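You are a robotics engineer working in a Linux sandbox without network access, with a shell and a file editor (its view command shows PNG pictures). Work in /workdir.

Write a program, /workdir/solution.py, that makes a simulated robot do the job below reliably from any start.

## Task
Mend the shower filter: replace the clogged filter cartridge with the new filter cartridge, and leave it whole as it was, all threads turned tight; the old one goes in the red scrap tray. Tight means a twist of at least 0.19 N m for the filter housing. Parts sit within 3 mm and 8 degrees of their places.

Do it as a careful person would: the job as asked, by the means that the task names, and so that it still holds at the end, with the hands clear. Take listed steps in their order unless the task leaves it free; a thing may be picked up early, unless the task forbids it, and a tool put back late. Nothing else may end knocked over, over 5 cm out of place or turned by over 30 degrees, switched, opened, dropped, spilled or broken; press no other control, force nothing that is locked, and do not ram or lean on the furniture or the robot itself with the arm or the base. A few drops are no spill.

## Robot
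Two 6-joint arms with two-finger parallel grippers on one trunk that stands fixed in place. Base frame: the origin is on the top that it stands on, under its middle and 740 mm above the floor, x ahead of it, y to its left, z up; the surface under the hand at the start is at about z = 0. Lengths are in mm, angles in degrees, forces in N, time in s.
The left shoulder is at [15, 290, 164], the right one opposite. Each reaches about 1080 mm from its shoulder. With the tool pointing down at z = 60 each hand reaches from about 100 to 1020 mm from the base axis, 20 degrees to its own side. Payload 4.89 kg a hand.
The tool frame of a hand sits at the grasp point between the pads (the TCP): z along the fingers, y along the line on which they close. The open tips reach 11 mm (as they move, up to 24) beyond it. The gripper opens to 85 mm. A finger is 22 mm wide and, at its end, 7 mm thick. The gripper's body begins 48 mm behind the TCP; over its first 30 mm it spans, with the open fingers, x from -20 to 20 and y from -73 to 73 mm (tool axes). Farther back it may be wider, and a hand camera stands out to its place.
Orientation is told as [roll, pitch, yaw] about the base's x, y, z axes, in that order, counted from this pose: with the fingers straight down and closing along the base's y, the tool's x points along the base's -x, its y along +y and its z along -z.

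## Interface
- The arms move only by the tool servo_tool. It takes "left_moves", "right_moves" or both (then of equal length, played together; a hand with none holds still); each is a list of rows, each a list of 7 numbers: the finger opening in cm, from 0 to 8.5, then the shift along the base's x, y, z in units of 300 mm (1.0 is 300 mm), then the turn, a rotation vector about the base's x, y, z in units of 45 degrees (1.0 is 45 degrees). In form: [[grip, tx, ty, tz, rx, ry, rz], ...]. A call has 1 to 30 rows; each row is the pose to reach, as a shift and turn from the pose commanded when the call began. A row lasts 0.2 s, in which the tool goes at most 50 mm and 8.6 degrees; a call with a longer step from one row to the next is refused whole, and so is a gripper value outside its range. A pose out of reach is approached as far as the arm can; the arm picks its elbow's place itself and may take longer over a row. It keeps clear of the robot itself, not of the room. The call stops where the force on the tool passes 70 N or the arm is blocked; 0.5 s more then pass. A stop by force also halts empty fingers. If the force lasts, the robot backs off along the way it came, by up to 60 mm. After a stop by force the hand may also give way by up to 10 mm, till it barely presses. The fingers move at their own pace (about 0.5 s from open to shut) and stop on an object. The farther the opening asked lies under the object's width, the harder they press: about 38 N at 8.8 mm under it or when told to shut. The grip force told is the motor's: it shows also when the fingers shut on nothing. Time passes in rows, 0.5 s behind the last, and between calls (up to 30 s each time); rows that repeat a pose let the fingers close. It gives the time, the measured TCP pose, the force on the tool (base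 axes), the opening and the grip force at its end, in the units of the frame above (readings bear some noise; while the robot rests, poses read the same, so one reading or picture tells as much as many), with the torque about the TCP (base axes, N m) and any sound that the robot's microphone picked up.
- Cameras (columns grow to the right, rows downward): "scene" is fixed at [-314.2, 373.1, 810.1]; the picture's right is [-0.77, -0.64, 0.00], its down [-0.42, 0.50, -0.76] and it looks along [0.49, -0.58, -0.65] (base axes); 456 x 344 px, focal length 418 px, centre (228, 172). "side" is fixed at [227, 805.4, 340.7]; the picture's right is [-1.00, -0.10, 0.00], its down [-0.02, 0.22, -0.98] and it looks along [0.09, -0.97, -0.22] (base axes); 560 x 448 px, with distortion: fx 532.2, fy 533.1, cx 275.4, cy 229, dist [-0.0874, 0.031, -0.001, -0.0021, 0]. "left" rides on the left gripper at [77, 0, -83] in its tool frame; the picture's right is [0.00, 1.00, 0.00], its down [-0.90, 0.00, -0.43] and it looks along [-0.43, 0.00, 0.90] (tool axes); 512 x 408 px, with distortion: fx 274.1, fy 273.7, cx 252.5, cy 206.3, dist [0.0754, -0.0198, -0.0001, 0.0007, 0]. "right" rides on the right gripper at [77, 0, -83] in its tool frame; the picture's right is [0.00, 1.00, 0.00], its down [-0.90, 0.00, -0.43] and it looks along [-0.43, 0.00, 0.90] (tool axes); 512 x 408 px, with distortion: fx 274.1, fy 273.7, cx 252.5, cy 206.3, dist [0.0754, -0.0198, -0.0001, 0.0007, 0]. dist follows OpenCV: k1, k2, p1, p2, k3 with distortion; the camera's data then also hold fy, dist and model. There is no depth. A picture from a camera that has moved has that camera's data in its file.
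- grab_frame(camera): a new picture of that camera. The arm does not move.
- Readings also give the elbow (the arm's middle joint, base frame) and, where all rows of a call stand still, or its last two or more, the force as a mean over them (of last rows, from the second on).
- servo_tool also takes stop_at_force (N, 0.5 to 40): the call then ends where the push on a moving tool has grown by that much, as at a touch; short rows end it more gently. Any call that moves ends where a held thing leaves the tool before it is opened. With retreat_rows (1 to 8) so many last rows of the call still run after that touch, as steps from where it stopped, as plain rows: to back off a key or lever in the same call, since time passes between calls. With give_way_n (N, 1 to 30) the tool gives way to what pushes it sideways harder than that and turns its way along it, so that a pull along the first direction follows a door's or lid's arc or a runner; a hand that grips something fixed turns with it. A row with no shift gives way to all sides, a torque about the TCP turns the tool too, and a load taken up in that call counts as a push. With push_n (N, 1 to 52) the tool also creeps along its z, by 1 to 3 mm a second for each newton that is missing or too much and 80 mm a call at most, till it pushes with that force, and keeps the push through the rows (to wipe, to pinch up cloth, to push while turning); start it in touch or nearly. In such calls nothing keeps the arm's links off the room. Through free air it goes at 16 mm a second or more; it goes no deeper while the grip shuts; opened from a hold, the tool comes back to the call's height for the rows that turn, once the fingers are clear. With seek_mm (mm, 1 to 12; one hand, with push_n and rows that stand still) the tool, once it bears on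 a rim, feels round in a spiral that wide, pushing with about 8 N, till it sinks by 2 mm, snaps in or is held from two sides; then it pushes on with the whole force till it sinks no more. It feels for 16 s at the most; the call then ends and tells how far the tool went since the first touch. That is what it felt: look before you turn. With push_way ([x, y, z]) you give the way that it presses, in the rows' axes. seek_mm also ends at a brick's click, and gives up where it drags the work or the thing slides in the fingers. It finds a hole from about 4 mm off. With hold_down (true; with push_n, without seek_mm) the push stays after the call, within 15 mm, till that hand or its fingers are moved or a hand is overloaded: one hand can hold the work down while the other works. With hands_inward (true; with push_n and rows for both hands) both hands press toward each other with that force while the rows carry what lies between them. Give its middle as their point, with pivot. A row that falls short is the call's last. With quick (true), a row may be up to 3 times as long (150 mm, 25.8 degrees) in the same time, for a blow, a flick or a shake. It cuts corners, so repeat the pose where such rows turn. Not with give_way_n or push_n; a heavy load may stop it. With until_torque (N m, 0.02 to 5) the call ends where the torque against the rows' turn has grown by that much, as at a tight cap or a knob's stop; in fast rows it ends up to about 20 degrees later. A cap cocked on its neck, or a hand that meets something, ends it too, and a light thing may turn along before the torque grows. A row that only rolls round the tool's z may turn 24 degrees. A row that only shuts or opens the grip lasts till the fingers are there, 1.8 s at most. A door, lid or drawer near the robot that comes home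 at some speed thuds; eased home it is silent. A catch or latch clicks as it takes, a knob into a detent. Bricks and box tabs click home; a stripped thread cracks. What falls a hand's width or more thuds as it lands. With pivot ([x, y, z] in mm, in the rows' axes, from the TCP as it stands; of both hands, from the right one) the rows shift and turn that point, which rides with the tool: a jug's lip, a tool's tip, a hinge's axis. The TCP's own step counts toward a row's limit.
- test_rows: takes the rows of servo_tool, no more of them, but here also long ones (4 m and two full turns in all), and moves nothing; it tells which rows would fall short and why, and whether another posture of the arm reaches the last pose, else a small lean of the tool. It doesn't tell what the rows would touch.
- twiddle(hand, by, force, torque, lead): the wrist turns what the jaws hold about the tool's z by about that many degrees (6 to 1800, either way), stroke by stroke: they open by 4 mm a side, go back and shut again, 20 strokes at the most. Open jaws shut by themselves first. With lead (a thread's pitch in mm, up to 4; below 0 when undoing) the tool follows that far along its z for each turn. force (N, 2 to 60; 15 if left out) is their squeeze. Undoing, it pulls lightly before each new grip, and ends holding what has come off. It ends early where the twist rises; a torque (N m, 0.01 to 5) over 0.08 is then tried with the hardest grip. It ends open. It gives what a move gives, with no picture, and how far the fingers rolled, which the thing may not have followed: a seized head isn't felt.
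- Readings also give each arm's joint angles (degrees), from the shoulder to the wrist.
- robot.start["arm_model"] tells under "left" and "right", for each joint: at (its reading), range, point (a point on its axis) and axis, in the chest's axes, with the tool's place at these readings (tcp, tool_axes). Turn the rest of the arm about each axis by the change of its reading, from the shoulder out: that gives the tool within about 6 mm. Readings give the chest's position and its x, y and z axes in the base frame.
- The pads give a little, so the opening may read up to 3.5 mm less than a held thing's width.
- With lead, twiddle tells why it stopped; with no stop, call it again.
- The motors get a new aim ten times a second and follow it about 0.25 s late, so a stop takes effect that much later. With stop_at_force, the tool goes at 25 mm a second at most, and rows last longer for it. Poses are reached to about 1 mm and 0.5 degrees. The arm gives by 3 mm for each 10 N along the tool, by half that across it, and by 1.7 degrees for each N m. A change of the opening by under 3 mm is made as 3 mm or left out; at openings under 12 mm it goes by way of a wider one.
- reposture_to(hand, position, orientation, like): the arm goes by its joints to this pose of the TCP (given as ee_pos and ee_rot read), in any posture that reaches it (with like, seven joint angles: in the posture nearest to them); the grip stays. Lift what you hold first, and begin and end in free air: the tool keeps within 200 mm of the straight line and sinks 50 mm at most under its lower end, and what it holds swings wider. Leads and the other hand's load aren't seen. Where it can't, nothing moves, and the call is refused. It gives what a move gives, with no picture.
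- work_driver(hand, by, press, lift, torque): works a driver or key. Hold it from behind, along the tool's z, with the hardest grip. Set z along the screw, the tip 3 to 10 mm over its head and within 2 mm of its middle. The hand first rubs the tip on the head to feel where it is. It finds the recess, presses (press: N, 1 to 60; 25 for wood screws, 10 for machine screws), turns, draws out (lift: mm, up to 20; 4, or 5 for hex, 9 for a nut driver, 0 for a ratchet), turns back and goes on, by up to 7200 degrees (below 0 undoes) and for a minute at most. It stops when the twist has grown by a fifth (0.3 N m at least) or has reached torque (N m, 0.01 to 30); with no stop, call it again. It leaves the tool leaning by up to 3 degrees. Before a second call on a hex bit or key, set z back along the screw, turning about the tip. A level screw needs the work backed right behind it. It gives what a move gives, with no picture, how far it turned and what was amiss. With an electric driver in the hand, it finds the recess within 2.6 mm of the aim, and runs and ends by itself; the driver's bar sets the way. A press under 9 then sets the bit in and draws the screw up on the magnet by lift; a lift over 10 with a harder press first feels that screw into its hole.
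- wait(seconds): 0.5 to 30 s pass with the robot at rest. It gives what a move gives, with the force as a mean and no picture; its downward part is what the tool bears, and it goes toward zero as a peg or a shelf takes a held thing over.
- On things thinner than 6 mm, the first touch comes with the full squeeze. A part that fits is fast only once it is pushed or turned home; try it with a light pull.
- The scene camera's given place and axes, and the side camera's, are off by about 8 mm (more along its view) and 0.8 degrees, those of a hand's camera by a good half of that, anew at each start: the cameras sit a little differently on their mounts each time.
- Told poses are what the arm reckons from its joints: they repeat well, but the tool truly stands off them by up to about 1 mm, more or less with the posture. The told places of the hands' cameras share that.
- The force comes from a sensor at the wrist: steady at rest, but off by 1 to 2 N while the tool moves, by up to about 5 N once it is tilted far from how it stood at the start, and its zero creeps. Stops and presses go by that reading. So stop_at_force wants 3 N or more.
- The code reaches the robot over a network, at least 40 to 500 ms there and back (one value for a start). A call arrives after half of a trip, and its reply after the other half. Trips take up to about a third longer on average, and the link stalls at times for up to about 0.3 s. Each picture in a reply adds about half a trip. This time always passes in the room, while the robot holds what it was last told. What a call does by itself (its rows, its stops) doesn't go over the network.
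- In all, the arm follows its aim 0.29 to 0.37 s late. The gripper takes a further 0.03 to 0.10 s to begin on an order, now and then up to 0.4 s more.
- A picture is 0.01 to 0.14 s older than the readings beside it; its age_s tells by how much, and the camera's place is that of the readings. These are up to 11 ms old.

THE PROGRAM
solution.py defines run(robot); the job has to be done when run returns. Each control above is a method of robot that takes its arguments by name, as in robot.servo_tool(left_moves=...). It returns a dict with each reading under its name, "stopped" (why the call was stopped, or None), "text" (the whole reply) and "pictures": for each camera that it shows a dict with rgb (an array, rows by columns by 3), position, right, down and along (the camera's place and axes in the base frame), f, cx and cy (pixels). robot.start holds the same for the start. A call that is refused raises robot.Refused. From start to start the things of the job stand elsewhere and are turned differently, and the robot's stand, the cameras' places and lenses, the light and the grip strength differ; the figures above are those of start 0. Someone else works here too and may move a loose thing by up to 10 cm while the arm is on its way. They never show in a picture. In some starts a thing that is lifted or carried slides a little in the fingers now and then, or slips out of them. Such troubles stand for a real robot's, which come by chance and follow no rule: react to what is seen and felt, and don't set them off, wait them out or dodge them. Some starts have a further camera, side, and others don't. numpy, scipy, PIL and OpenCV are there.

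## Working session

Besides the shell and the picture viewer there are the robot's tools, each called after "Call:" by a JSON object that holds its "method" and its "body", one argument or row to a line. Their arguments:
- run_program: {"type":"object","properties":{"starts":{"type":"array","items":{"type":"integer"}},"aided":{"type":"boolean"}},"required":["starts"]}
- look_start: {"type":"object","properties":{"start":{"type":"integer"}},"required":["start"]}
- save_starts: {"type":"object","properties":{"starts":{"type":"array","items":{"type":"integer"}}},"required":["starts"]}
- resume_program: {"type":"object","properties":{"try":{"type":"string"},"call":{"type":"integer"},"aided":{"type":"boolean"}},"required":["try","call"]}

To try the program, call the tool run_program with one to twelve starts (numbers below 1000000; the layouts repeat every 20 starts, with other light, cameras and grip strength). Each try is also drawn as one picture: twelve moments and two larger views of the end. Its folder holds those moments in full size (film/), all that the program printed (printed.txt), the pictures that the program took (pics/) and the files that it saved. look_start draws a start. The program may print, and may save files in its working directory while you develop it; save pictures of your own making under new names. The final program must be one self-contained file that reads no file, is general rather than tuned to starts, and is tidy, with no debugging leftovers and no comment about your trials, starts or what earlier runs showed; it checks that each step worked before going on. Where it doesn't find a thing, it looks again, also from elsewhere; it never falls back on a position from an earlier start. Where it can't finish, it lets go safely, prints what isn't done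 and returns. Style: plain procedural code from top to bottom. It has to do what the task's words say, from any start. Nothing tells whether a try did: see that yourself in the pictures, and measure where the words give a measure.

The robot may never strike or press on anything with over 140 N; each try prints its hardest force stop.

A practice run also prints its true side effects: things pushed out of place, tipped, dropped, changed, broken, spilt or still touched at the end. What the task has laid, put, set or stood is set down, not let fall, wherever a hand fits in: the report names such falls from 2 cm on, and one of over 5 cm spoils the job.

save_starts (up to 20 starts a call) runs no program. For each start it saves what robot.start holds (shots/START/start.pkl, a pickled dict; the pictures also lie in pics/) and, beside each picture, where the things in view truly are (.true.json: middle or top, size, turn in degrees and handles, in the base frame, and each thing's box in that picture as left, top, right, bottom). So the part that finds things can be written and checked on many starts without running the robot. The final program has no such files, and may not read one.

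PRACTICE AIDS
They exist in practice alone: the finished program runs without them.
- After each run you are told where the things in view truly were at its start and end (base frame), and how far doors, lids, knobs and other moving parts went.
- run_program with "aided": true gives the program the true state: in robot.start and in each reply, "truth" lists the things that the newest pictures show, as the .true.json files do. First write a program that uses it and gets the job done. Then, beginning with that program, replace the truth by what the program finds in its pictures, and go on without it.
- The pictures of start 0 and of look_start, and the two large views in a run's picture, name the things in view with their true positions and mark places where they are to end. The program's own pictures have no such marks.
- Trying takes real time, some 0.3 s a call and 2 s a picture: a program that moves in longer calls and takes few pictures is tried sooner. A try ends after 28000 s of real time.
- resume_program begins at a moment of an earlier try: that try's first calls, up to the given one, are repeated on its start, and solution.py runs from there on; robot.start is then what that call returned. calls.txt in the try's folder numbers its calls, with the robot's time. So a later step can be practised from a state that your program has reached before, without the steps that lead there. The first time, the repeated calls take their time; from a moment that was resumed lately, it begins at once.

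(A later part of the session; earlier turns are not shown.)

```bash
cd /workdir && cut -c1-260 runs/013_start0/log.txt
```

```text
   6.9 c1   > survey 
  13.3 c5     pic 1 [ 229.7 -170.4  419.5] [0.0, -0.1, 0.0]
  17.7 c8     pic 2 [230.5 110.  420. ] [0.1, 0.2, 0.0]
  25.2 c11    pic 3 [400.  -29.9 420.5] [-0.2, -0.1, 169.8]
  25.2 c11    = find_flat 3v filter block -> [251.  -73.5   0. ]  cpu 2.2
  25.2 c11    = find_flat 3v leaflet -> [ 349.  -101.5    5. ]  cpu 4.6
  38.5 c16    pic 4 [206.8 -70.8 320.3] [0.0, 0.2, 176.7]
  46.9 c21    pic 5 [253.2 -29.  229.7] [-0.2, -0.1, 86.3]
  55.5 c26    pic 6 [296.  -76.4 320.3] [0.1, 0.2, -3.4]
  63.7 c31    pic 7 [ 247.2 -118.4  230.8] [-0.3, 0.0, -93.5]
  63.7 c31    = calibrate  7v () -> None [-10.62   4.17  -2.89  -0.19   0.46   0.19]err [-0.6 -0.2  0. ] tilt 0/0 
  80.0 c39    pic 8 [254.9 -79.9 138. ] [0.3, 0.0, 71.4]
  85.0 c42    pic 9 [255.2 -80.  137.8] [0.0, -0.3, -108.3]
  85.0 c42    = calibrate  7v 2v -> None [-10.1    4.72  -1.76  -0.04   0.43   0.06]err [-0.3 -0.1  0. ] tilt 0/0 cpu 1.0
  85.0 c42    > look_round  3v
  85.0 c42      = find_flat 3v scrap tray -> [215. 130. -80.]  
  85.0 c42      = best_match 3v housing arr(9, 6) arr(2, 6) 1.50 -> ([253.96 -80.21  62.     0.     0.     1.  ], 0.70) err [-1.  -0.2  0. ] tilt 0/0 
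  85.0 c42      = best_match 3v new cartridge arr(263858, 6) arr(6, 6) 2 {'fits': 10} -> ([ 101.14 -123.13   -1.04    0.01    0.01    1.  ], 0.79) err [-1.6 -0.6 -1. ] tilt 1/0 cpu 29.3
  85.0 c42    < look_round  -> None filter  [254.7 -80.1   0.1] ; leaflet [ 349.  -101.5    5. ] ; housing [254.7 -80.1  62. ] err [-0.3 -0.1  0. ] tilt 0/0; clogged [254.7 -80.1  50. ] err [-0.3 -0.1  0. ] tilt 0/0; straine [254.7 -80.1 122. ] err [-0.3 -0.1 
  85.0 c42  < survey  -> None filter  [254.7 -80.1   0.1] ; leaflet [ 349.  -101.5    5. ] ; housing [254.7 -80.1  62. ] err [-0.3 -0.1  0. ] tilt 0/0; clogged [254.7 -80.1  50. ] err [-0.3 -0.1  0. ] tilt 0/0; straine [254.7 -80.1 122. ] err [-0.3 -0.1  0.5] 
  85.0 c42  > transfer  housing table
  85.0 c42    > take  housing
  85.0 c42      > unscrew 
 119.8 c45        = close_on  housing -> True at [ 254.7  -80.7  139.2    0.4 -109.8] op 55.6 gf 37.8 F [2.3, -1.0, 2.2] M 0.0 
 125.3 c47        STOP servo_tool {'stop_at_force': 6} stopped in row 3 (right hand): the force on the tool changed by as much as was asked; the commanded pose now l [254.7, -79.8, 141.7] [0.5, -0.4, -1.5] [-0.05, 0.14, -0.04]
 126.7 c48        = open_up  -> None at [254.7 -79.8 141.7   0.3 190.3] op 76.4 gf 0.0 F [0.7, -0.2, -0.1] M -0.02 
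 131.8 c50        = close_on  housing -> True at [ 255.1  -80.3  142.3    0.  -109.6] op 55.2 gf 37.5 F [2.8, -0.9, 1.5] M -0.02 
 137.3 c52        STOP servo_tool {'stop_at_force': 6} stopped in row 3 (right hand): the force on the tool changed by as much as was asked; the commanded pose now l [254.9, -80.0, 144.6] [1.1, 1.1, -0.8] [-0.18, 0.05, -0.06]
 138.7 c53        = open_up  -> None at [254.4 -80.4 144.5   0.  190.2] op 76.0 gf 0.1 F [0.4, 0.5, 0.1] M -0.03 
 144.2 c55        = close_on  housing -> True at [ 255.   -80.5  144.8    0.1 -109.7] op 54.8 gf 36.7 F [2.6, -0.2, 1.4] M -0.03 
 149.7 c57        STOP servo_tool {'stop_at_force': 6} stopped in row 3 (right hand): the force on the tool changed by as much as was asked; the commanded pose now l [254.5, -80.0, 147.3] [0.0, 0.3, -1.3] [-0.15, 0.08, -0.04]
 151.1 c58        = open_up  -> None at [254.5 -80.  147.3   0.1 190.3] op 75.6 gf 0.0 F [-0.2, 0.5, -0.1] M -0.01 
 156.2 c60        = close_on  housing -> True at [ 255.   -80.2  147.8    0.2 -109.7] op 55.6 gf 37.3 F [2.6, -0.7, 2.2] M -0.04 
 161.8 c62      < unscrew  -> True  
 161.8 c62    < take  -> True  
 161.8 c62    > put  table
 161.8 c63      = plan_put  table -> ([365. 210.   0.], 190.30)  
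 167.3 c65      > check_lie 
 168.7 c67        pic 10 [364.3 210.1 238.3] [-0.1, -0.2, -169.8]
 168.7 c67        = best_match 1v housing arr(2533, 6) arr(4, 6) 1 -> ([359.62 209.26 160.93   0.06   0.01   1.  ], 0.63) err [-1.7 -0.3  0.9] tilt 3/1 
 168.7 c67      < check_lie  -> None [-4.6 77.3 -3.1] pitch 3.1 
 182.4 c72      STOP servo_tool {'stop_at_force': 4} stopped in row 6 (right hand): the force on the tool changed by as much as was asked; the commanded pose now l [365.8, 209.7, 79.3] [0.5, 0.2, 0.9] [-0.04, 0.01, -0.02]
 182.4 c72      = lower  [365.5 210.1  77.4   3.1 190.3] -> 1.88 at [365.8 209.7  79.3   3.  190.2] op 55.6 gf 38.3 F [0.5, 0.2, 0.9] M -0.02 
 183.8 c73      = open_up  -> None at [365.7 209.7  79.2   3.  190.7] op 76.4 gf 0.0 F [-0.2, 0.0, 0.4] M -0.01 
 183.8 c73      > inspect  housing table
 185.1 c75        pic 11 [365.7 209.7  79.2] [-0.2, 3.0, -169.3]
 189.1 c78        pic 12 [365.4 210.  164.3] [0.3, 3.2, -169.3]
 189.1 c78        = best_match 2v housing arr(319, 6) arr(6, 6) 1 -> ([366.94 209.92   0.08   0.01  -0.     1.  ], 0.70) err [-0.8 -0.1  0.1] tilt 0/0 
 189.1 c78      < inspect  -> True  
 189.1 c78    < put  -> True  cpu 1.1
 189.1 c78  < transfer  -> True  cpu 1.1
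 189.1 c78  > transfer  strainer cap table
 189.1 c78    > look_round  {'least': 2}
 201.2 c83      pic 13 [ 230.2 -169.9  420.5] [-0.1, -0.2, 0.2]
 208.1 c88      pic 14 [230.1 109.6 420.6] [0.0, 0.1, -0.3]
 208.1 c88      = find_flat 2v scrap tray [215. 130. -80.] 130 -> [215. 130. -80.]  
 208.1 c88      = best_match 2v strainer cap arr(9, 6) arr(2, 6) 1.50 -> ([254.14 -79.82 122.     0.     0.     1.  ], 0.91) err [-0.9  0.2  0.5] tilt 0/0 
 208.1 c88      = best_match 2v housing arr(9, 6) arr(2, 6) 1.50 -> ([365.53 208.81   0.     0.     0.     1.  ], 0.51) err [-2.5 -1.2  0. ] tilt 0/0 
 208.1 c88      = best_match 2v new cartridge arr(9, 6) arr(2, 6) 1.50 -> ([ 101.96 -122.19    0.      0.      0.      1.  ], 0.75) err [-1.  -0.2  0. ] tilt 0/0 
 208.1 c88    < look_round  -> None filter  [254.7 -80.1   0.1] ; leaflet [ 349.  -101.5    5. ] ; clogged [254.7 -80.1  50. ] err [-0.3 -0.1  0. ] tilt 0/0; straine [254.7 -80.1 122. ] err [-0.3 -0.1  0.5] tilt 0/0; scrap t [215. 130. -80.] ; new car [ 101.4 
 208.1 c88    > take  strainer cap
 211.1 c90      = plan_grasp  strainer cap -> ([254.7 -80.1 146.    0.    0. ], 0.00)  
 218.1 c95      pic 15 [254.6 -80.6 231.2] [-0.2, -0.1, 0.2]
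 218.1 c95      = best_match 1v strainer cap arr(277, 6) arr(2, 6) 1 -> ([254.49 -80.26 122.     0.     0.     1.  ], 0.91) err [-0.5 -0.3  0.5] tilt 0/0 
 224.9 c99      pic 16 [254.9 -80.4 146.4] [0.2, 0.2, 0.2]
 224.9 c99      = best_match 1v strainer cap arr(49, 6) arr(2, 6) 1 -> ([254.82 -80.15 122.     0.     0.     1.  ], 0.89) err [-0.2 -0.2  0.5] tilt 0/0 
 228.4 c101     = close_on  strainer cap 0.00 -> True at [254.9 -80.4 145.5  -0.1  -0.3] op 42.0 gf 15.0 F [0.0, 0.7, 0.0] M -0.02 
 228.4 c101   < take  -> True  
 228.4 c101   > put  table
 228.4 c102     = plan_put  table -> ([200. 300.   0.], 14.70)  
 233.9 c104     > check_lie 
 235.2 c106       pic 17 [200.1 300.3 175.5] [0.3, 0.2, 14.7]
 235.2 c106       = best_match 1v strainer cap arr(2533, 6) arr(4, 6) 1 -> ([200.89 300.39 150.77  -0.03  -0.01   1.  ], 0.91) err [ 0.7  0.3 -1.7] tilt 2/1 
 235.2 c106     < check_lie  -> None [ 0.1 23.5  0.1] pitch 0.0 
 247.5 c110     STOP servo_tool {'stop_at_force': 4} stopped in row 6 (right hand): the force on the tool changed by as much as was asked; the commanded pose now l [199.6, 299.8, 23.3] [0.5, 0.3, 0.8] [-0.06, 0.06, -0.02]
 247.5 c110     = lower  [200.1 300.   23.9   0.   14.7] -> -0.62 at [199.6 299.8  23.3   0.   14.7] op 42.0 gf 14.7 F [0.5, 0.3, 0.8] M -0.02 
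 248.9 c111     = open_up  -> None at [199.6 299.8  23.3   0.   14.7] op 62.4 gf 0.2 F [0.5, 0.3, 0.4] M -0.02 
 248.9 c111     > inspect  strainer cap table
 250.2 c113       pic 18 [199.6 299.8  23.3] [-0.2, 0.0, 14.7]
 254.2 c116       pic 19 [199.9 299.7 108.5] [-0.2, 0.0, 14.7]
 254.2 c116       = best_match 2v strainer cap arr(319, 6) arr(6, 6) 1 -> ([199.98 299.5   -0.63  -0.01  -0.01   1.  ], 0.93) err [-0.1 -0.6 -0.1] tilt 1/0 
 254.2 c116     < inspect  -> True  
 254.2 c116   < put  -> True  
 254.2 c116 < transfer  -> True  cpu 2.2
 254.2 c116 > transfer  clogged cartridge scrap tray
 254.2 c116   > look_round  {'least': 2}
 263.1 c121     pic 20 [ 231.  -170.2  419.5] [-0.1, 0.0, -0.2]
 269.9 c126     pic 21 [230.1 109.4 420.4] [0.3, 0.3, 0.3]
 269.9 c126     = find_flat 2v scrap tray [215. 130. -80.] 130 -> [215. 130. -80.]  
 269.9 c126     = best_match 2v strainer cap arr(9, 6) arr(2, 6) 1.50 -> ([198.55 299.21   0.     0.     0.     1.  ], 0.46) err [-1.4 -0.8  0.5] tilt 0/0 
 269.9 c126     = best_match 2v clogged cartridge arr(9, 6) arr(2, 6) 1.50 -> ([254.22 -79.96  50.     0.     0.     1.  ], 0.73) err [-0.8  1.   0. ] tilt 0/0 
 269.9 c126     = best_match 2v housing arr(9, 6) arr(2, 6) 1.50 -> ([365.74 208.99   0.     0.     0.     1.  ], 0.50) err [-2.3 -1.   0. ] tilt 0/0 
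 269.9 c126     = best_match 2v new cartridge arr(9, 6) arr(2, 6) 1.50 -> ([ 101.91 -122.03    0.      0.      0.      1.  ], 0.77) err [-1.1 -0.   0. ] tilt 0/0 
 269.9 c126   < look_round  -> None filter  [254.7 -80.1   0.1] ; leaflet [ 349.  -101.5    5. ] ; clogged [254.7 -80.1  50. ] err [-0.3  0.9  0. ] tilt 0/0; scrap t [215. 130. -80.] ; new car [ 101.4 -122.6    0. ] err [-1.6 -0.6  0. ] tilt 0/0; housing [367.
 269.9 c126   > take  clogged cartridge
 273.4 c128     = plan_grasp  clogged cartridge -> ([254.7 -80.1 126.    0.    0. ], 0.00)  
 280.4 c133     pic 22 [254.8 -80.2 211.3] [-0.3, 0.2, -0.2]
 280.4 c133     = best_match 1v clogged cartridge arr(277, 6) arr(2, 6) 1 -> ([254.26 -80.6   50.     0.     0.     1.  ], 0.71) err [-0.7  0.4  0. ] tilt 0/0 
 287.4 c137     pic 23 [254.2 -80.6 126.1] [0.2, 0.1, 0.0]
 287.4 c137     = best_match 1v clogged cartridge arr(49, 6) arr(2, 6) 1 -> ([254.74 -80.73  50.     0.     0.     1.  ], 0.67) err [-0.3  0.3  0. ] tilt 0/0 
 290.9 c139     = close_on  clogged cartridge 0.00 -> True at [254.1 -80.5 126.4   0.1   0. ] op 41.6 gf 31.7 F [-0.4, 0.7, 1.0] M -0.02 
 290.9 c139   < take  -> True  
 290.9 c139   > put  scrap tray
 290.9 c140     = plan_put  scrap tray -> ([215. 130.   4.], 0.00)  
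 295.8 c142     > check_lie 
 297.2 c144       pic 24 [215.4 130.2 196.3] [0.2, 0.1, 0.0]
 297.2 c144       = best_match 1v clogged cartridge arr(2533, 6) arr(4, 6) 1 -> ([216.59 130.14 118.73   0.     0.     1.  ], 0.75) err [ 0.7  0.1 -1.3] tilt 0/0 
 297.2 c144     < check_lie  -> None [-0.8 76.4 -0.1] pitch 0.0 
 308.1 c148     STOP servo_tool {'stop_at_force': 4} stopped in row 6 (right hand): the force on the tool changed by as much as was asked; the commanded pose now l [214.5, 129.9, 80.1] [0.2, 0.2, 0.2] [-0.06, 0.01, 0.01]
 308.1 c148     = lower  [214.3 130.   80.4   0.    0. ] -> -0.34 at [214.5 129.9  80.1   0.1   0. ] op 41.6 gf 31.2 F [0.2, 0.2, 0.2] M 0.01 
 309.5 c149     = open_up  -> None at [214.6 129.9  80.1   0.1   0. ] op 66.8 gf 0.1 F [0.2, 0.3, -0.1] M 0.0 
 309.5 c149     > inspect  clogged cartridge scrap tray
 310.9 c151       pic 25 [214.5 129.9  80.1] [0.2, 0.1, 0.0]
 314.8 c154       pic 26 [214.3 129.8 164.9] [0.2, 0.1, 0.0]
 314.8 c154       = best_match 2v clogged cartridge arr(319, 6) arr(6, 6) 1 -> ([216.55 129.6    2.5   -0.02  -0.     1.  ], 0.78) err [ 0.7 -0.4 -1.5] tilt 1/0 
 314.8 c154     < inspect  -> True  
 314.8 c154   < put  -> True  
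 314.8 c154   > set_down_anywhere 
 314.8 c154   < set_down_anywhere  -> None  
 314.8 c154   > look_round  {'least': 3}
 323.0 c159     pic 27 [ 230.7 -170.1  419.8] [-0.4, 0.1, 0.0]
 330.1 c164     pic 28 [231.  109.6 419.6] [0.0, 0.0, 0.0]
 340.1 c169     pic 29 [400.1 -29.5 420.5] [-0.1, 0.4, 170.0]
 340.1 c169     = find_flat 3v scrap tray [215. 130. -80.] 130 -> [215. 130. -80.]  
 340.1 c169     = best_match 3v strainer cap arr(9, 6) arr(2, 6) 1.50 -> ([198.86 298.72   0.     0.     0.     1.  ], 0.87) err [-1.1 -1.3  0.5] tilt 0/0 
 340.1 c169     = best_match 3v clogged cartridge arr(9, 6) arr(2, 6) 1.50 -> ([214.16 129.4    4.     0.     0.     1.  ], 0.81) err [-0.8 -0.6  0. ] tilt 0/0 
 340.1 c169     = best_match 3v housing arr(9, 6) arr(2, 6) 1.50 -> ([366.45 209.4    0.     0.     0.     1.  ], 0.57) err [-1.6 -0.6  0. ] tilt 0/0 
 340.1 c169     = best_match 3v new cartridge arr(9, 6) arr(2, 6) 1.50 -> ([ 102.19 -121.92    0.      0.      0.      1.  ], 0.77) err [-0.8  0.1  0. ] tilt 0/0 
 340.1 c169   < look_round  -> None filter  [254.7 -80.1   0.1] ; leaflet [ 349.  -101.5    5. ] ; scrap t [215. 130. -80.] ; new car [ 101.4 -122.6    0. ] err [-1.6 -0.6  0. ] tilt 0/0; housing [367.2 209.9   0. ] err [-0.8 -0.1  0. ] tilt 0/0; straine [199.
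 340.1 c169 < transfer  -> True  cpu 3.9
 340.1 c169 > assemble 
 340.1 c169   > transfer  new cartridge filter
 340.1 c169     > look_round  {'least': 2}
 351.5 c174       pic 30 [ 229.7 -169.8  420.1] [0.1, -0.1, 0.0]
 358.3 c179       pic 31 [230.3 109.9 420. ] [0.1, 0.1, 0.0]
 358.3 c179       = find_flat 2v scrap tray [215. 130. -80.] 130 -> [215. 130. -80.]  
 358.3 c179       = best_match 2v strainer cap arr(9, 6) arr(2, 6) 1.50 -> ([198.34 298.89   0.     0.     0.     1.  ], 0.46) err [-1.7 -1.1  0.5] tilt 0/0 
 358.3 c179       = best_match 2v clogged cartridge arr(9, 6) arr(2, 6) 1.50 -> ([213.9  129.29   4.     0.     0.     1.  ], 0.82) err [-1.1 -0.7  0. ] tilt 0/0 
 358.3 c179       = best_match 2v housing arr(9, 6) arr(2, 6) 1.50 -> ([365.72 208.96   0.     0.     0.     1.  ], 0.51) err [-2.3 -1.   0. ] tilt 0/0 
 358.3 c179       = best_match 2v new cartridge arr(9, 6) arr(2, 6) 1.50 -> ([ 101.92 -122.11    0.      0.      0.      1.  ], 0.78) err [-1.1 -0.1  0. ] tilt 0/0 
 358.3 c179     < look_round  -> None filter  [254.7 -80.1   0.1] ; leaflet [ 349.  -101.5    5. ] ; scrap t [215. 130. -80.] ; new car [ 101.4 -122.6    0. ] err [-1.6 -0.6  0. ] tilt 0/0; housing [367.2 209.9   0. ] err [-0.8 -0.1  0. ] tilt 0/0; straine [19
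 358.3 c179     > take  new cartridge
 360.9 c181       = plan_grasp  new cartridge -> ([ 101.4 -122.6   76.     0.     0. ], 0.00)  
 368.3 c186       pic 32 [ 101.5 -122.5  161.1] [-0.1, -0.1, 0.0]
 368.3 c186       = best_match 1v new cartridge arr(277, 6) arr(2, 6) 1 -> ([ 101.84 -121.83    0.      0.      0.      1.  ], 0.83) err [-1.2  0.2  0. ] tilt 0/0 
 375.1 c190       pic 33 [ 102.2 -121.8   75.8] [0.2, 0.2, 0.0]
 375.1 c190       = best_match 1v new cartridge arr(49, 6) arr(2, 6) 1 -> ([ 102.56 -121.91    0.      0.      0.      1.  ], 0.69) err [-0.4  0.1  0. ] tilt 0/0 
 378.7 c192       = close_on  new cartridge 0.00 -> True at [ 102.1 -121.7   76.1   -0.1    0. ] op 41.6 gf 33.6 F [0.2, 0.7, 2.0] M -0.02 
 378.7 c192     < take  -> True  
 378.7 c192     > put  filter
 378.7 c193       = plan_put  filter -> ([254.7 -80.1  50. ], 0.00)  
 383.5 c195       > check_lie 
 384.9 c197         pic 34 [ 254.6 -139.5  185.7] [-0.1, -0.1, 0.0]
 384.9 c197         = best_match 1v new cartridge arr(2533, 6) arr(4, 6) 1 -> ([ 255.21 -139.86  108.47    0.      0.      1.  ], 0.70) err [ 0.4  0.1 -1.5] tilt 0/0 
 384.9 c197       < check_lie  -> None [-0.3 76.1  0.1] pitch 0.0 
 394.2 c201       STOP servo_tool {'stop_at_force': 4} stopped in row 7 (right hand): the force on the tool changed by as much as was asked; the commanded pose now l [254.4, -80.2, 126.1] [-0.5, 0.1, 1.0] [-0.07, -0.07, -0.02]
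< truncated lines 157-209 >
... arr(9, 6) arr(2, 6) 1.50 -> ([256.53 -79.5   49.28  -0.03  -0.01   1.  ], 0.81) err [ 0.4  0.2 -0.7] tilt 2/0 
 512.2 c321     < look_round  -> None filter  [254.7 -80.1   0.1] ; leaflet [ 349.  -101.5    5. ] ; scrap t [215. 130. -79.] ; housing [367.2 209.9   0. ] err [-0.8 -0.1  0. ] tilt 0/0; clogged [215.7 129.6   4. ] err [ 0.7 -0.4  0. ] tilt 0/0; new car [257. 
 512.2 c321     > take  strainer cap
 515.1 c351       = plan_grasp  strainer cap -> ([252.9 309.3  26.5  30.  225. ], 30.00)  
 533.7 c356       pic 47 [253.  309.7 112.2] [-0.1, 30.1, -135.1]
 533.7 c356       = best_match 1v strainer cap arr(277, 6) arr(2, 6) 1 -> ([256.14 313.05   0.     0.     0.     1.  ], 0.95) err [0.1 0.  0.5] tilt 0/0 
 540.4 c360       pic 48 [251.8 309.3  26.7] [0.5, 30.1, -134.8]
 540.4 c360       = best_match 1v strainer cap arr(49, 6) arr(2, 6) 1 -> ([256.39 313.28   0.     0.     0.     1.  ], 0.88) err [0.4 0.3 0.5] tilt 0/0 
 543.9 c362       = close_on  strainer cap 30.00 -> True at [252.8 308.7  26.8  29.7 225.3] op 40.4 gf 11.6 F [0.5, -0.1, 0.8] M -0.01 
 543.9 c362     < take  -> True  
 543.9 c362     > put  table
 543.9 c364       = plan_put  table -> ([ 110. -120.    0.], -14.70)  
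 555.7 c367       > check_lie 
 557.1 c369         pic 49 [ 115.9 -121.3  146.8] [0.4, 30.3, -14.7]
 557.1 c369         = best_match 1v strainer cap arr(2533, 6) arr(4, 6) 1 -> ([ 109.86 -119.59  117.76   -0.06    0.01    1.  ], 0.97) err [ 0.5 -0.5 -1.7] tilt 3/1 
 557.1 c369       < check_lie  -> None [ -9.2  28.3 -33.6] pitch 33.9 
 568.1 c373       STOP servo_tool {'stop_at_force': 4} stopped in row 6 (right hand): the force on the tool changed by as much as was asked; the commanded pose now l [117.8, -121.5, 26.2] [0.4, 0.9, 1.1] [-0.2, -0.06, 0.07]
 568.1 c373       = lower  [ 117.9 -122.1   28.7   33.9  -14.7] -> -2.49 at [ 117.8 -121.5   26.2   33.6  -14.8] op 40.4 gf 10.9 F [0.4, 0.9, 1.1] M 0.07 
 569.5 c374       = open_up  -> None at [ 118.5 -122.1   26.1   33.6  -14.8] op 61.6 gf 0.1 F [0.4, 1.0, 0.5] M 0.07 
 569.5 c374       > inspect  strainer cap table
 570.9 c376         pic 50 [ 118.5 -122.    26.1] [0.3, 33.6, -14.8]
 574.8 c379         pic 51 [ 117.9 -121.9  111.2] [0.0, 33.7, -14.6]
 574.8 c379         = best_match 2v strainer cap arr(319, 6) arr(6, 6) 1 -> ([ 109.44 -119.23   -0.9    -0.01   -0.01    1.  ], 0.95) err [-0.6 -0.3 -0.4] tilt 1/0 
 574.8 c379       < inspect  -> True  
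 574.8 c379     < put  -> True  
 574.8 c379     > set_down_anywhere 
 574.8 c379     < set_down_anywhere  -> None  
 574.8 c379     > look_round  {'least': 3}
 582.8 c384       pic 52 [ 229.9 -170.   419.2] [0.2, -0.5, 0.0]
 589.5 c389       pic 53 [229.5 109.9 419.7] [-0.2, 0.0, 0.0]
 599.6 c394       pic 54 [399.7 -30.6 419.7] [0.1, 0.2, 169.9]
 599.6 c394       = find_flat 3v scrap tray [215. 130. -79.] 130 -> [215. 130. -80.]  
 599.6 c394       = best_match 3v strainer cap arr(9, 6) arr(2, 6) 1.50 -> ([ 109.17 -119.21    0.      0.      0.      1.  ], 0.93) err [-0.8 -0.2  0.5] tilt 0/0 
 599.6 c394       = best_match 3v clogged cartridge arr(9, 6) arr(2, 6) 1.50 -> ([213.97 129.25   4.     0.     0.     1.  ], 0.82) err [-1.  -0.8  0. ] tilt 0/0 
 599.6 c394       = best_match 3v housing arr(9, 6) arr(2, 6) 1.50 -> ([366.08 209.21   0.     0.     0.     1.  ], 0.58) err [-1.9 -0.8  0. ] tilt 0/0 
 599.6 c394       = best_match 3v new cartridge arr(9, 6) arr(2, 6) 1.50 -> ([256.32 -79.64  49.28  -0.03  -0.01   1.  ], 0.81) err [ 0.2  0.1 -0.7] tilt 2/0 
 599.6 c394     < look_round  -> None filter  [254.7 -80.1   0.1] ; leaflet [ 349.  -101.5    5. ] ; scrap t [215. 130. -80.] ; housing [367.2 209.9   0. ] err [-0.8 -0.1  0. ] tilt 0/0; clogged [215.7 129.6   4. ] err [ 0.7 -0.4  0. ] tilt 0/0; new car [257. 
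 599.6 c394     > take  strainer cap
 602.4 c396       = plan_grasp  strainer cap -> ([ 109.4 -119.3   24.     0.   165. ], 0.00)  
 610.4 c401       pic 55 [ 109.5 -119.9  109.1] [-0.1, 0.0, 164.9]
 610.4 c401       = best_match 1v strainer cap arr(277, 6) arr(2, 6) 1 -> ([ 109.52 -119.67    0.      0.      0.      1.  ], 0.94) err [-0.5 -0.7  0.5] tilt 0/0 
 617.0 c405       pic 56 [ 109.8 -119.2   24. ] [0.2, 0.0, 165.3]
 617.0 c405       = best_match 1v strainer cap arr(49, 6) arr(2, 6) 1 -> ([ 109.58 -119.58    0.      0.      0.      1.  ], 0.92) err [-0.4 -0.6  0.5] tilt 0/0 
 620.5 c407       = close_on  strainer cap 0.00 -> True at [ 109.7 -119.3   24.1    0.2  164.8] op 40.4 gf 11.1 F [0.1, 0.5, 0.7] M -0.02 
 620.5 c407     < take  -> True  
 620.5 c407     > put  filter
 620.5 c408       = plan_put  filter -> ([254.7 -80.1 122. ], 164.80)  
 625.3 c410       > check_lie 
 626.6 c412         pic 57 [ 239.7 -137.7  146.7] [0.1, 0.0, 164.8]
 626.6 c412         = best_match 1v strainer cap arr(2533, 6) arr(4, 6) 1 -> ([ 237.03 -137.99  119.47    0.03   -0.01    1.  ], 0.87) err [-2.8 -0.  -3. ] tilt 2/0 
 626.6 c412       < check_lie  -> None [-2.7 27.1 -1.5] pitch 1.3 
 634.2 c416       STOP servo_tool {'stop_at_force': 4} stopped in row 5 (right hand): the force on the tool changed by as much as was asked; the commanded pose now l [256.8, -80.4, 152.9] [0.5, 0.2, 0.2] [-0.02, 0.07, 0.0]
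 634.2 c416       = lower  [256.7 -80.7 149.3   1.3 164.8] -> 3.63 at [256.8 -80.4 152.9   1.4 164.8] op 40.4 gf 11.3 F [0.5, 0.2, 0.2] M 0.0 
 638.8 c418       = open_up  -> None at [257.1 -80.7 150.2   1.1 164.8] op 61.6 gf 0.2 F [-0.2, 0.4, 0.4] M 0.0 
 638.8 c418       > inspect  strainer cap filter
 640.1 c420         pic 58 [257.1 -80.7 150.2] [-0.4, 1.1, 164.8]
 644.1 c423         pic 59 [256.7 -80.8 232. ] [0.2, 1.2, 164.8]
 644.1 c423         = best_match 2v strainer cap arr(319, 6) arr(6, 6) 1 -> ([255.3  -80.53 125.75   0.21  -0.05   0.98], 0.94) err [-0.3 -0.9 -0.9] tilt 13/12 
 644.1 c423       < inspect  -> False  
 644.1 c423     < put  -> False  
 644.1 c423     > set_down_anywhere 
 644.1 c423     < set_down_anywhere  -> None  
 644.1 c423     > look_round  {'least': 3}
 655.1 c428       pic 60 [ 230.2 -169.5  420. ] [-0.2, -0.1, 0.0]
 661.9 c433       pic 61 [230.6 109.5 420.8] [0.1, 0.0, -0.1]
 671.9 c438       pic 62 [399.8 -29.7 420.3] [0.0, -0.1, 169.9]
 671.9 c438       = find_flat 3v scrap tray [215. 130. -80.] 130 -> [215. 130. -80.]  
 671.9 c438       = best_match 3v strainer cap arr(9, 6) arr(2, 6) 1.50 -> ([255.35 -80.44 125.75   0.21  -0.05   0.98], 0.90) err [-0.3 -0.8 -0.9] tilt 13/12 
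 671.9 c438       = best_match 3v clogged cartridge arr(9, 6) arr(2, 6) 1.50 -> ([213.96 129.2    4.     0.     0.     1.  ], 0.82) err [-1.  -0.8  0. ] tilt 0/0 
 671.9 c438       = best_match 3v housing arr(9, 6) arr(2, 6) 1.50 -> ([366.07 209.2    0.     0.     0.     1.  ], 0.58) err [-1.9 -0.8  0. ] tilt 0/0 
 671.9 c438     < look_round  -> None filter  [254.7 -80.1   0.1] ; leaflet [ 349.  -101.5    5. ] ; scrap t [215. 130. -80.] ; housing [367.2 209.9   0. ] err [-0.8 -0.1  0. ] tilt 0/0; clogged [215.7 129.6   4. ] err [ 0.7 -0.4  0. ] tilt 0/0; new car [257. 
 671.9 c438     > take  strainer cap
 674.9 c440       = plan_grasp  strainer cap -> ([260.4 -81.8 149.2 -12.7 166.4], 0.00)  
 682.0 c445       pic 63 [260.2 -82.6 233.9] [0.0, -12.7, 166.1]
 682.0 c445       = best_match 1v strainer cap arr(277, 6) arr(2, 6) 1 -> ([254.95 -80.74 125.75   0.21  -0.05   0.98], 0.96) err [-0.7 -1.1 -0.9] tilt 13/12 
 688.9 c449       pic 64 [260.4 -81.9 149.5] [0.1, -12.8, 166.1]
 688.9 c449       = best_match 1v strainer cap arr(49, 6) arr(2, 6) 1 -> ([255.28 -80.46 125.75   0.21  -0.05   0.98], 0.93) err [-0.3 -0.8 -0.9] tilt 13/12 
 692.4 c451       = close_on  strainer cap 0.00 -> True at [260.3 -81.9 148.8 -12.6 166.5] op 42.0 gf 16.4 F [0.6, 0.2, 0.6] M -0.01 
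 692.4 c451     < take  -> True  
 692.4 c451     > put  filter
 692.4 c452       = plan_put  filter -> ([254.7 -80.1 122. ], 166.50)  
 695.6 c454       > check_lie 
 696.9 c456         pic 65 [ 241.1 -138.4  178.8] [0.1, -0.2, 166.5]
 696.9 c456         = best_match 1v strainer cap arr(2533, 6) arr(4, 6) 1 -> ([ 240.11 -138.67  154.67    0.     -0.      1.  ], 0.86) err [-0.9 -0.7 -0.8] tilt 0/1 
 696.9 c456       < check_lie  -> None [-0.1 23.6 -0.1] pitch 0.0 
 704.6 c460       STOP servo_tool {'stop_at_force': 4} stopped in row 6 (right hand): the force on the tool changed by as much as was asked; the commanded pose now l [254.8, -79.6, 145.0] [0.6, 0.3, 1.2] [-0.07, 0.09, 0.01]
 704.6 c460       = lower  [254.8 -80.1 145.7   0.  166.5] -> -0.69 at [254.8 -79.6 145.    0.2 166.6] op 42.0 gf 16.4 F [0.6, 0.3, 1.2] M 0.01 
 709.1 c462       = open_up  -> None at [254.5 -79.7 144.9   0.3 166.6] op 62.0 gf 0.1 F [0.4, 0.5, 0.8] M 0.01 
 709.1 c462       > inspect  strainer cap filter
 710.5 c464         pic 66 [254.6 -79.7 144.9] [-0.2, 0.3, 166.6]
 714.4 c467         pic 67 [254.7 -79.9 226.9] [0.0, 0.1, 166.6]
 714.4 c467         = best_match 2v strainer cap arr(319, 6) arr(6, 6) 1 -> ([254.39 -80.55 121.53  -0.     0.01   1.  ], 0.95) err [-0.6 -0.5  0. ] tilt 1/0 
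 714.4 c467       < inspect  -> True  
 714.4 c467     < put  -> True  
 714.4 c467   < transfer  -> True  cpu 8.9
 714.4 c467   > transfer  housing filter
 714.4 c467     > look_round  {'least': 2}
 725.5 c472       pic 68 [ 230.1 -170.   420.4] [-0.1, 0.2, -0.1]
 732.3 c477       pic 69 [230.3 109.1 419.6] [0.5, 0.3, 0.2]
 732.3 c477       = find_flat 2v scrap tray [215. 130. -80.] 130 -> [215. 130. -80.]  
 732.3 c477       = best_match 2v strainer cap arr(9, 6) arr(2, 6) 1.50 -> ([254.14 -80.09 121.53  -0.     0.01   1.  ], 0.90) err [-0.9 -0.   0. ] tilt 1/0 
 732.3 c477       = best_match 2v clogged cartridge arr(9, 6) arr(2, 6) 1.50 -> ([214.08 129.38   4.     0.     0.     1.  ], 0.83) err [-0.9 -0.6  0. ] tilt 0/0 
 732.3 c477       = best_match 2v housing arr(9, 6) arr(2, 6) 1.50 -> ([365.51 208.97   0.     0.     0.     1.  ], 0.50) err [-2.5 -1.   0. ] tilt 0/0 
 732.3 c477     < look_round  -> None filter  [254.7 -80.1   0.1] ; leaflet [ 349.  -101.5    5. ] ; scrap t [215. 130. -80.] ; housing [367.2 209.9   0. ] err [-0.8 -0.1  0. ] tilt 0/0; clogged [215.7 129.6   4. ] err [ 0.7 -0.4  0. ] tilt 0/0; new car [257. 
 732.3 c477     > take  housing
 734.9 c479       = plan_grasp  housing -> ([367.2 209.9  76.    0.    0. ], 0.00)  
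 742.0 c484       pic 70 [367.  210.2 161.8] [0.1, 0.0, -0.3]
 742.0 c484       = best_match 1v housing arr(277, 6) arr(2, 6) 1 -> ([367.42 210.33   0.     0.     0.     1.  ], 0.68) err [-0.6  0.3  0. ] tilt 0/0 
 748.8 c488       pic 71 [367.3 210.6  76.5] [0.0, 0.0, 0.2]
 748.8 c488       = best_match 1v housing arr(49, 6) arr(2, 6) 1 -> ([367.57 210.1    0.     0.     0.     1.  ], 0.62) err [-0.4  0.1  0. ] tilt 0/0 
 752.5 c490       = close_on  housing 0.00 -> True at [367.3 210.5  76.1   0.   -0.3] op 55.2 gf 37.8 F [0.8, 0.1, 1.6] M -0.02 
 752.5 c490     < take  -> True  
 752.5 c490     > put  filter
 752.5 c491       = plan_put  filter -> ([254.7 -80.1  71. ], -120.10)  
 759.6 c493       > check_lie 
 760.9 c495         pic 72 [203.2 -49.2 196.6] [-0.2, -0.3, -120.0]
 760.9 c495         = best_match 1v housing arr(2533, 6) arr(4, 6) 1 -> ([202.59 -49.48 120.45  -0.    -0.     1.  ], 0.67) err [-0.5  0.3 -0.6] tilt 0/0 
 760.9 c495       < check_lie  -> None [-0.3 76.1  0. ] pitch 0.0 
 771.5 c499       STOP servo_tool {'stop_at_force': 4} stopped in row 7 (right hand): the force on the tool changed by as much as was asked; the commanded pose now l [255.2, -79.6, 147.7] [0.5, -0.3, 0.9] [0.0, 0.05, 0.0]
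 771.5 c499       = lower  [ 254.9  -79.9  147.1    0.  -120.1] -> 0.60 at [ 255.2  -79.6  147.7    0.2 -119.9] op 55.2 gf 37.6 F [0.5, -0.3, 0.9] M 0.0 
 775.9 c501       = open_up  -> None at [ 255.2  -79.6  147.7    0.2 -119.9] op 76.4 gf 0.1 F [0.6, 0.1, 0.2] M 0.01 
 775.9 c501       > inspect  housing filter
 777.3 c503         pic 73 [255.2 -79.6 147.7] [0.0, 0.2, -119.9]
 781.3 c506         pic 74 [254.5 -80.3 229.6] [-0.2, -0.3, -119.9]
 781.3 c506         = best_match 2v housing arr(319, 6) arr(6, 6) 1 -> ([255.66 -79.53  71.08  -0.01  -0.01   1.  ], 0.68) err [0.2 0.  0.1] tilt 1/0 
 781.3 c506       < inspect  -> True  
 781.3 c506     < put  -> True  cpu 1.0
 781.3 c506   < transfer  -> True  cpu 1.9
 781.3 c506   > screw_home 
 801.5 c513     = close_on  housing -> True at [254.5 -80.  146.9  -0.1 190.2] op 54.8 gf 35.2 F [0.3, 0.2, 1.9] M 0.01 
 808.4 c515     = open_up  -> None at [ 255.3  -80.5  144.2   -0.1 -109.9] op 76.0 gf 0.0 F [1.0, 0.3, 0.0] M -0.02 
 815.1 c518     = close_on  housing -> True at [254.8 -79.9 143.9  -0.1 190.5] op 55.2 gf 37.9 F [0.2, 2.2, 2.3] M -0.02 
 821.5 c520     = open_up  -> None at [ 255.3  -80.2  139.9   -0.1 -109.9] op 76.0 gf 0.0 F [0.5, -0.2, -0.1] M -0.02 
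 828.2 c523     = close_on  housing -> True at [254.2 -80.1 140.2   0.  190.2] op 55.6 gf 37.4 F [-0.6, 2.2, 1.7] M -0.03 
 835.1 c525     = open_up  -> None at [ 254.9  -80.6  137.9   -0.2 -109.9] op 76.4 gf 0.2 F [-0.1, 0.5, 0.3] M -0.01 
 841.8 c528     = close_on  housing -> True at [254.6 -80.1 137.   -0.1 190.3] op 54.4 gf 35.9 F [-0.7, 1.1, 2.4] M 0.01 
 853.9 c530     STOP servo_tool {'push_n': 4, 'until_torque': 0.15} stopped in row 20 (right hand): the torque grew by the amount asked; the commanded pose is now the measured on [256.0, -79.7, 135.8] [0.4, 1.1, 0.9] [0.03, 0.07, -0.22]
 863.9 c537     = open_up  -> None at [256.  -79.8 135.6  -0.1  15.1] op 76.8 gf 0.0 F [0.6, 0.5, 0.4] M -0.01 
 863.9 c537     > inspect  housing filter
 865.3 c539       pic 75 [256.  -79.8 135.6] [-0.3, -0.1, 15.1]
 869.2 c542       pic 76 [256.3 -79.4 220.9] [-0.3, -0.1, 15.1]
 869.2 c542       = best_match 2v housing arr(319, 6) arr(6, 6) 1 -> ([253.65 -80.46  62.08   0.01   0.01   1.  ], 0.64) err [-0.8 -0.2  0.1] tilt 1/0 
 869.2 c542     < inspect  -> True  
 869.2 c542   < screw_home  -> True  
 869.2 c542 < assemble  -> None  cpu 13.6
 869.2 c542 > transfer  clogged cartridge scrap tray
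 869.2 c542   > look_round  {'least': 2}
 876.6 c547     pic 77 [ 230.4 -169.6  420.3] [0.1, -0.1, 0.0]
 883.6 c552     pic 78 [230.3 109.9 420.1] [0.1, -0.1, 0.0]
 883.6 c552     = find_flat 2v scrap tray [215. 130. -80.] 130 -> [215. 130. -80.]  
 883.6 c552     = best_match 2v clogged cartridge arr(9, 6) arr(2, 6) 1.50 -> ([214.14 129.28   4.     0.     0.     1.  ], 0.81) err [-0.9 -0.7  0. ] tilt 0/0 
 883.6 c552     = best_match 2v housing arr(9, 6) arr(2, 6) 1.50 -> ([253.07 -80.84  62.08   0.01   0.01   1.  ], 0.66) err [-1.3 -0.6  0.1] tilt 1/0 
 883.6 c552   < look_round  -> None filter  [254.7 -80.1   0.1] ; leaflet [ 349.  -101.5    5. ] ; scrap t [215. 130. -80.] ; clogged [215.7 129.6   4. ] err [ 0.7 -0.4  0. ] tilt 0/0; new car [257.  -79.7  49.3] err [ 0.9  1.  -0.7] tilt 2/0; straine [254.4 -
 883.6 c552 < transfer  -> True  
 883.6 c552 end
```

View /workdir/runs/013_start0/film.png

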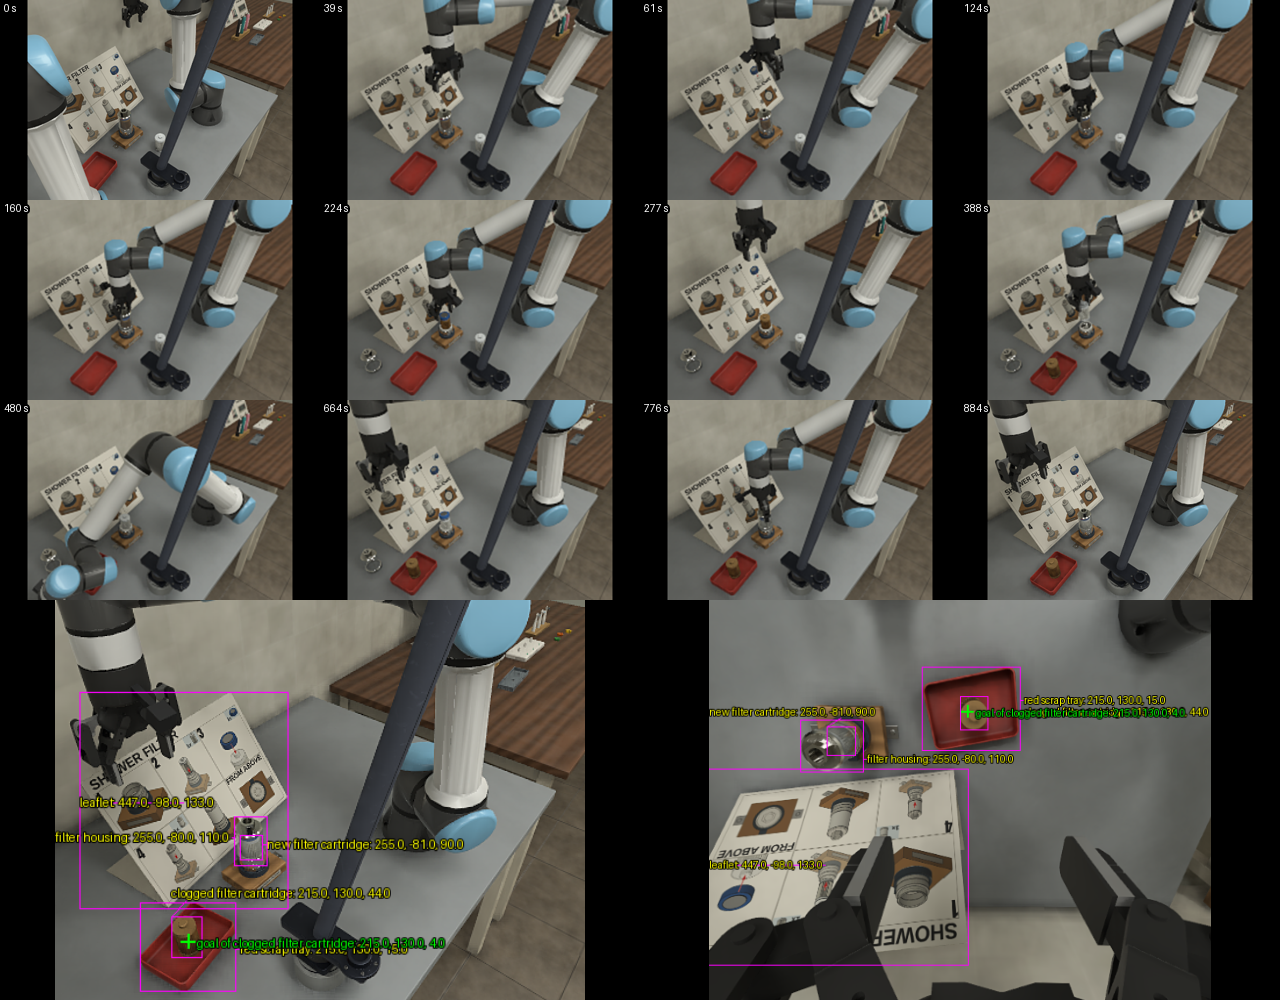

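```bash
cd /workdir && cat > dev/lg.sh <<'EOF'
#!/bin/sh
# lg.sh run from to : compact log
sed -n "${2:-1},${3:-\$}p" $1/log.txt | grep -v -e ' pic ' -e 'arr(9, 6)' | sed -e 's/arr([0-9, ]*) //g' -e 's/stopped in row/row/' -e 's/(right hand): the force on the tool changed by as much as was asked; the commanded pose now l//' -e 's/   */  /g' -e 's/strainer cap/cap/g' -e 's/clogged cartridge/old/g' -e 's/new cartridge/new/g' -e 's/\(look_round  -> None\).*/\1/' | cut -c1-${W:-190}
EOF
chmod +x dev/lg.sh; dev/lg.sh runs/013_start0 155 212; grep -n "best_match" runs/013_start0/log.txt | sed -n 38,50p | cut -c1-200
```

```text
 384.9 c197  < check_lie  -> None [-0.3 76.1  0.1] pitch 0.0 
 394.2 c201  STOP servo_tool {'stop_at_force': 4} row 7  [254.4, -80.2, 126.1] [-0.5, 0.1, 1.0] [-0.07, -0.07, -0.02]
 394.2 c201  = lower  [254.3 -80.1 126.1  0.  0. ] -> -0.04 at [254.4 -80.2 126.1  -0.1  -0.1] op 41.6 gf 34.0 F [-0.5, 0.1, 1.0] M -0.02 
 399.1 c203  = open_up  -> None at [254.5 -80.  126.  -0.2  0.2] op 66.4 gf 0.0 F [-0.4, 0.3, 0.4] M -0.02 
 399.1 c203  > inspect  new filter
 404.4 c208  = best_match 2v new 1 -> ([256.96 -79.74  49.28  -0.03  -0.01  1.  ], 0.73) err [ 0.9 -0.  -0.7] tilt 2/0 
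 404.4 c208  < inspect  -> True  
 404.4 c208  < put  -> True  
 404.4 c208  < transfer  -> True  cpu 2.0
 404.4 c208  > transfer  cap filter
 404.4 c208  > look_round  {'least': 2}
 418.4 c218  = find_flat 2v scrap tray [215. 130. -80.] 130 -> [215. 130. -79.]  
 418.4 c218  < look_round  -> None
 418.4 c218  > take  cap
 421.4 c272  = plan_grasp  cap -> ([195.  294.6  26.3 -35.  45. ], -35.00)  
 448.3 c277  = best_match 1v cap 1 -> ([199.77 299.49  0.  0.  0.  1.  ], 0.93) err [-0.2 -0.5  0.5] tilt 0/0 
 455.1 c281  = best_match 1v cap 1 -> ([199.58 299.25  0.  0.  0.  1.  ], 0.83) err [-0.4 -0.8  0.5] tilt 0/0 
 459.3 c283  = close_on  cap -35.00 -> True at [194.  293.7  26.  -35.  45.2] op 40.4 gf 10.3 F [0.3, -0.9, 0.9] M 0.04 
 459.3 c283  < take  -> True  
 459.3 c283  > put  table
 459.3 c292  = plan_put  table -> ([260. 315.  0.], 15.20)  
 466.9 c294  > check_lie 
 468.3 c296  = best_match 1v cap 1 -> ([263.81 317.01 117.82  -0.01  -0.  1.  ], 0.71) err [ 3.7  1.  -2.7] tilt 1/0 
 468.3 c296  < check_lie  -> None [ 6.3 30.2 34.2] pitch -34.2 
 479.6 c300  STOP servo_tool {'stop_at_force': 4} row 7  [248.7, 311.1, 26.0] [0.1, -0.4, 1.3] [0.03, 0.06, 0.03]
 479.6 c300  = lower  [248.6 311.9  28.5 -34.2  15.2] -> -2.54 at [248.7 311.1  26.  -34.5  14.9] op 40.4 gf 10.5 F [0.1, -0.4, 1.3] M 0.03 
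 481.0 c301  = open_up  -> None at [248.7 311.1  26.  -34.5  14.9] op 62.0 gf 0.1 F [0.3, -0.7, 0.3] M 0.04 
 481.0 c301  > inspect  cap table
 486.3 c306  = best_match 2v cap 1 -> ([257.16 313.6  -0.81  -0.  -0.  1.  ], 0.89) err [ 1.1  0.6 -0.3] tilt 0/0 
 486.3 c306  < inspect  -> True  
 486.3 c306  < put  -> True  
 486.3 c306  > set_down_anywhere 
 486.3 c306  < set_down_anywhere  -> None  
 486.3 c306  > look_round  {'least': 3}
 512.2 c321  = find_flat 3v scrap tray [215. 130. -79.] 130 -> [215. 130. -79.]  
 512.2 c321  < look_round  -> None
 512.2 c321  > take  cap
 515.1 c351  = plan_grasp  cap -> ([252.9 309.3  26.5  30.  225. ], 30.00)  
188: 468.3 c296         = best_match 1v strainer cap arr(2533, 6) arr(4, 6) 1 -> ([263.81 317.01 117.82  -0.01  -0.     1.  ], 0.71) err [ 3.7  1.  -2.7] tilt 1/0 
196: 486.3 c306         = best_match 2v strainer cap arr(319, 6) arr(6, 6) 1 -> ([257.16 313.6   -0.81  -0.    -0.     1.  ], 0.89) err [ 1.1  0.6 -0.3] tilt 0/0 
206: 512.2 c321       = best_match 3v strainer cap arr(9, 6) arr(2, 6) 1.50 -> ([255.19 312.57   0.     0.     0.     1.  ], 0.87) err [-0.8 -0.4  0.5] tilt 0/0 
207: 512.2 c321       = best_match 3v clogged cartridge arr(9, 6) arr(2, 6) 1.50 -> ([214.28 129.42   4.     0.     0.     1.  ], 0.81) err [-0.7 -0.6  0. ] tilt 0/0 
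208: 512.2 c321       = best_match 3v housing arr(9, 6) arr(2, 6) 1.50 -> ([366.43 209.33   0.     0.     0.     1.  ], 0.58) err [-1.6 -0.7  0. ] tilt 0/0 
209: 512.2 c321       = best_match 3v new cartridge arr(9, 6) arr(2, 6) 1.50 -> ([256.53 -79.5   49.28  -0.03  -0.01   1.  ], 0.81) err [ 0.4  0.2 -0.7] tilt 2/0 
214: 533.7 c356       = best_match 1v strainer cap arr(277, 6) arr(2, 6) 1 -> ([256.14 313.05   0.     0.     0.     1.  ], 0.95) err [0.1 0.  0.5] tilt 0/0 
216: 540.4 c360       = best_match 1v strainer cap arr(49, 6) arr(2, 6) 1 -> ([256.39 313.28   0.     0.     0.     1.  ], 0.88) err [0.4 0.3 0.5] tilt 0/0 
223: 557.1 c369         = best_match 1v strainer cap arr(2533, 6) arr(4, 6) 1 -> ([ 109.86 -119.59  117.76   -0.06    0.01    1.  ], 0.97) err [ 0.5 -0.5 -1.7] tilt 3/1 
231: 574.8 c379         = best_match 2v strainer cap arr(319, 6) arr(6, 6) 1 -> ([ 109.44 -119.23   -0.9    -0.01   -0.01    1.  ], 0.95) err [-0.6 -0.3 -0.4] tilt 1/0 
241: 599.6 c394       = best_match 3v strainer cap arr(9, 6) arr(2, 6) 1.50 -> ([ 109.17 -119.21    0.      0.      0.      1.  ], 0.93) err [-0.8 -0.2  0.5] tilt 0/0 
242: 599.6 c394       = best_match 3v clogged cartridge arr(9, 6) arr(2, 6) 1.50 -> ([213.97 129.25   4.     0.     0.     1.  ], 0.82) err [-1.  -0.8  0. ] tilt 0/0 
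243: 599.6 c394       = best_match 3v housing arr(9, 6) arr(2, 6) 1.50 -> ([366.08 209.21   0.     0.     0.     1.  ], 0.58) err [-1.9 -0.8  0. ] tilt 0/0 
```

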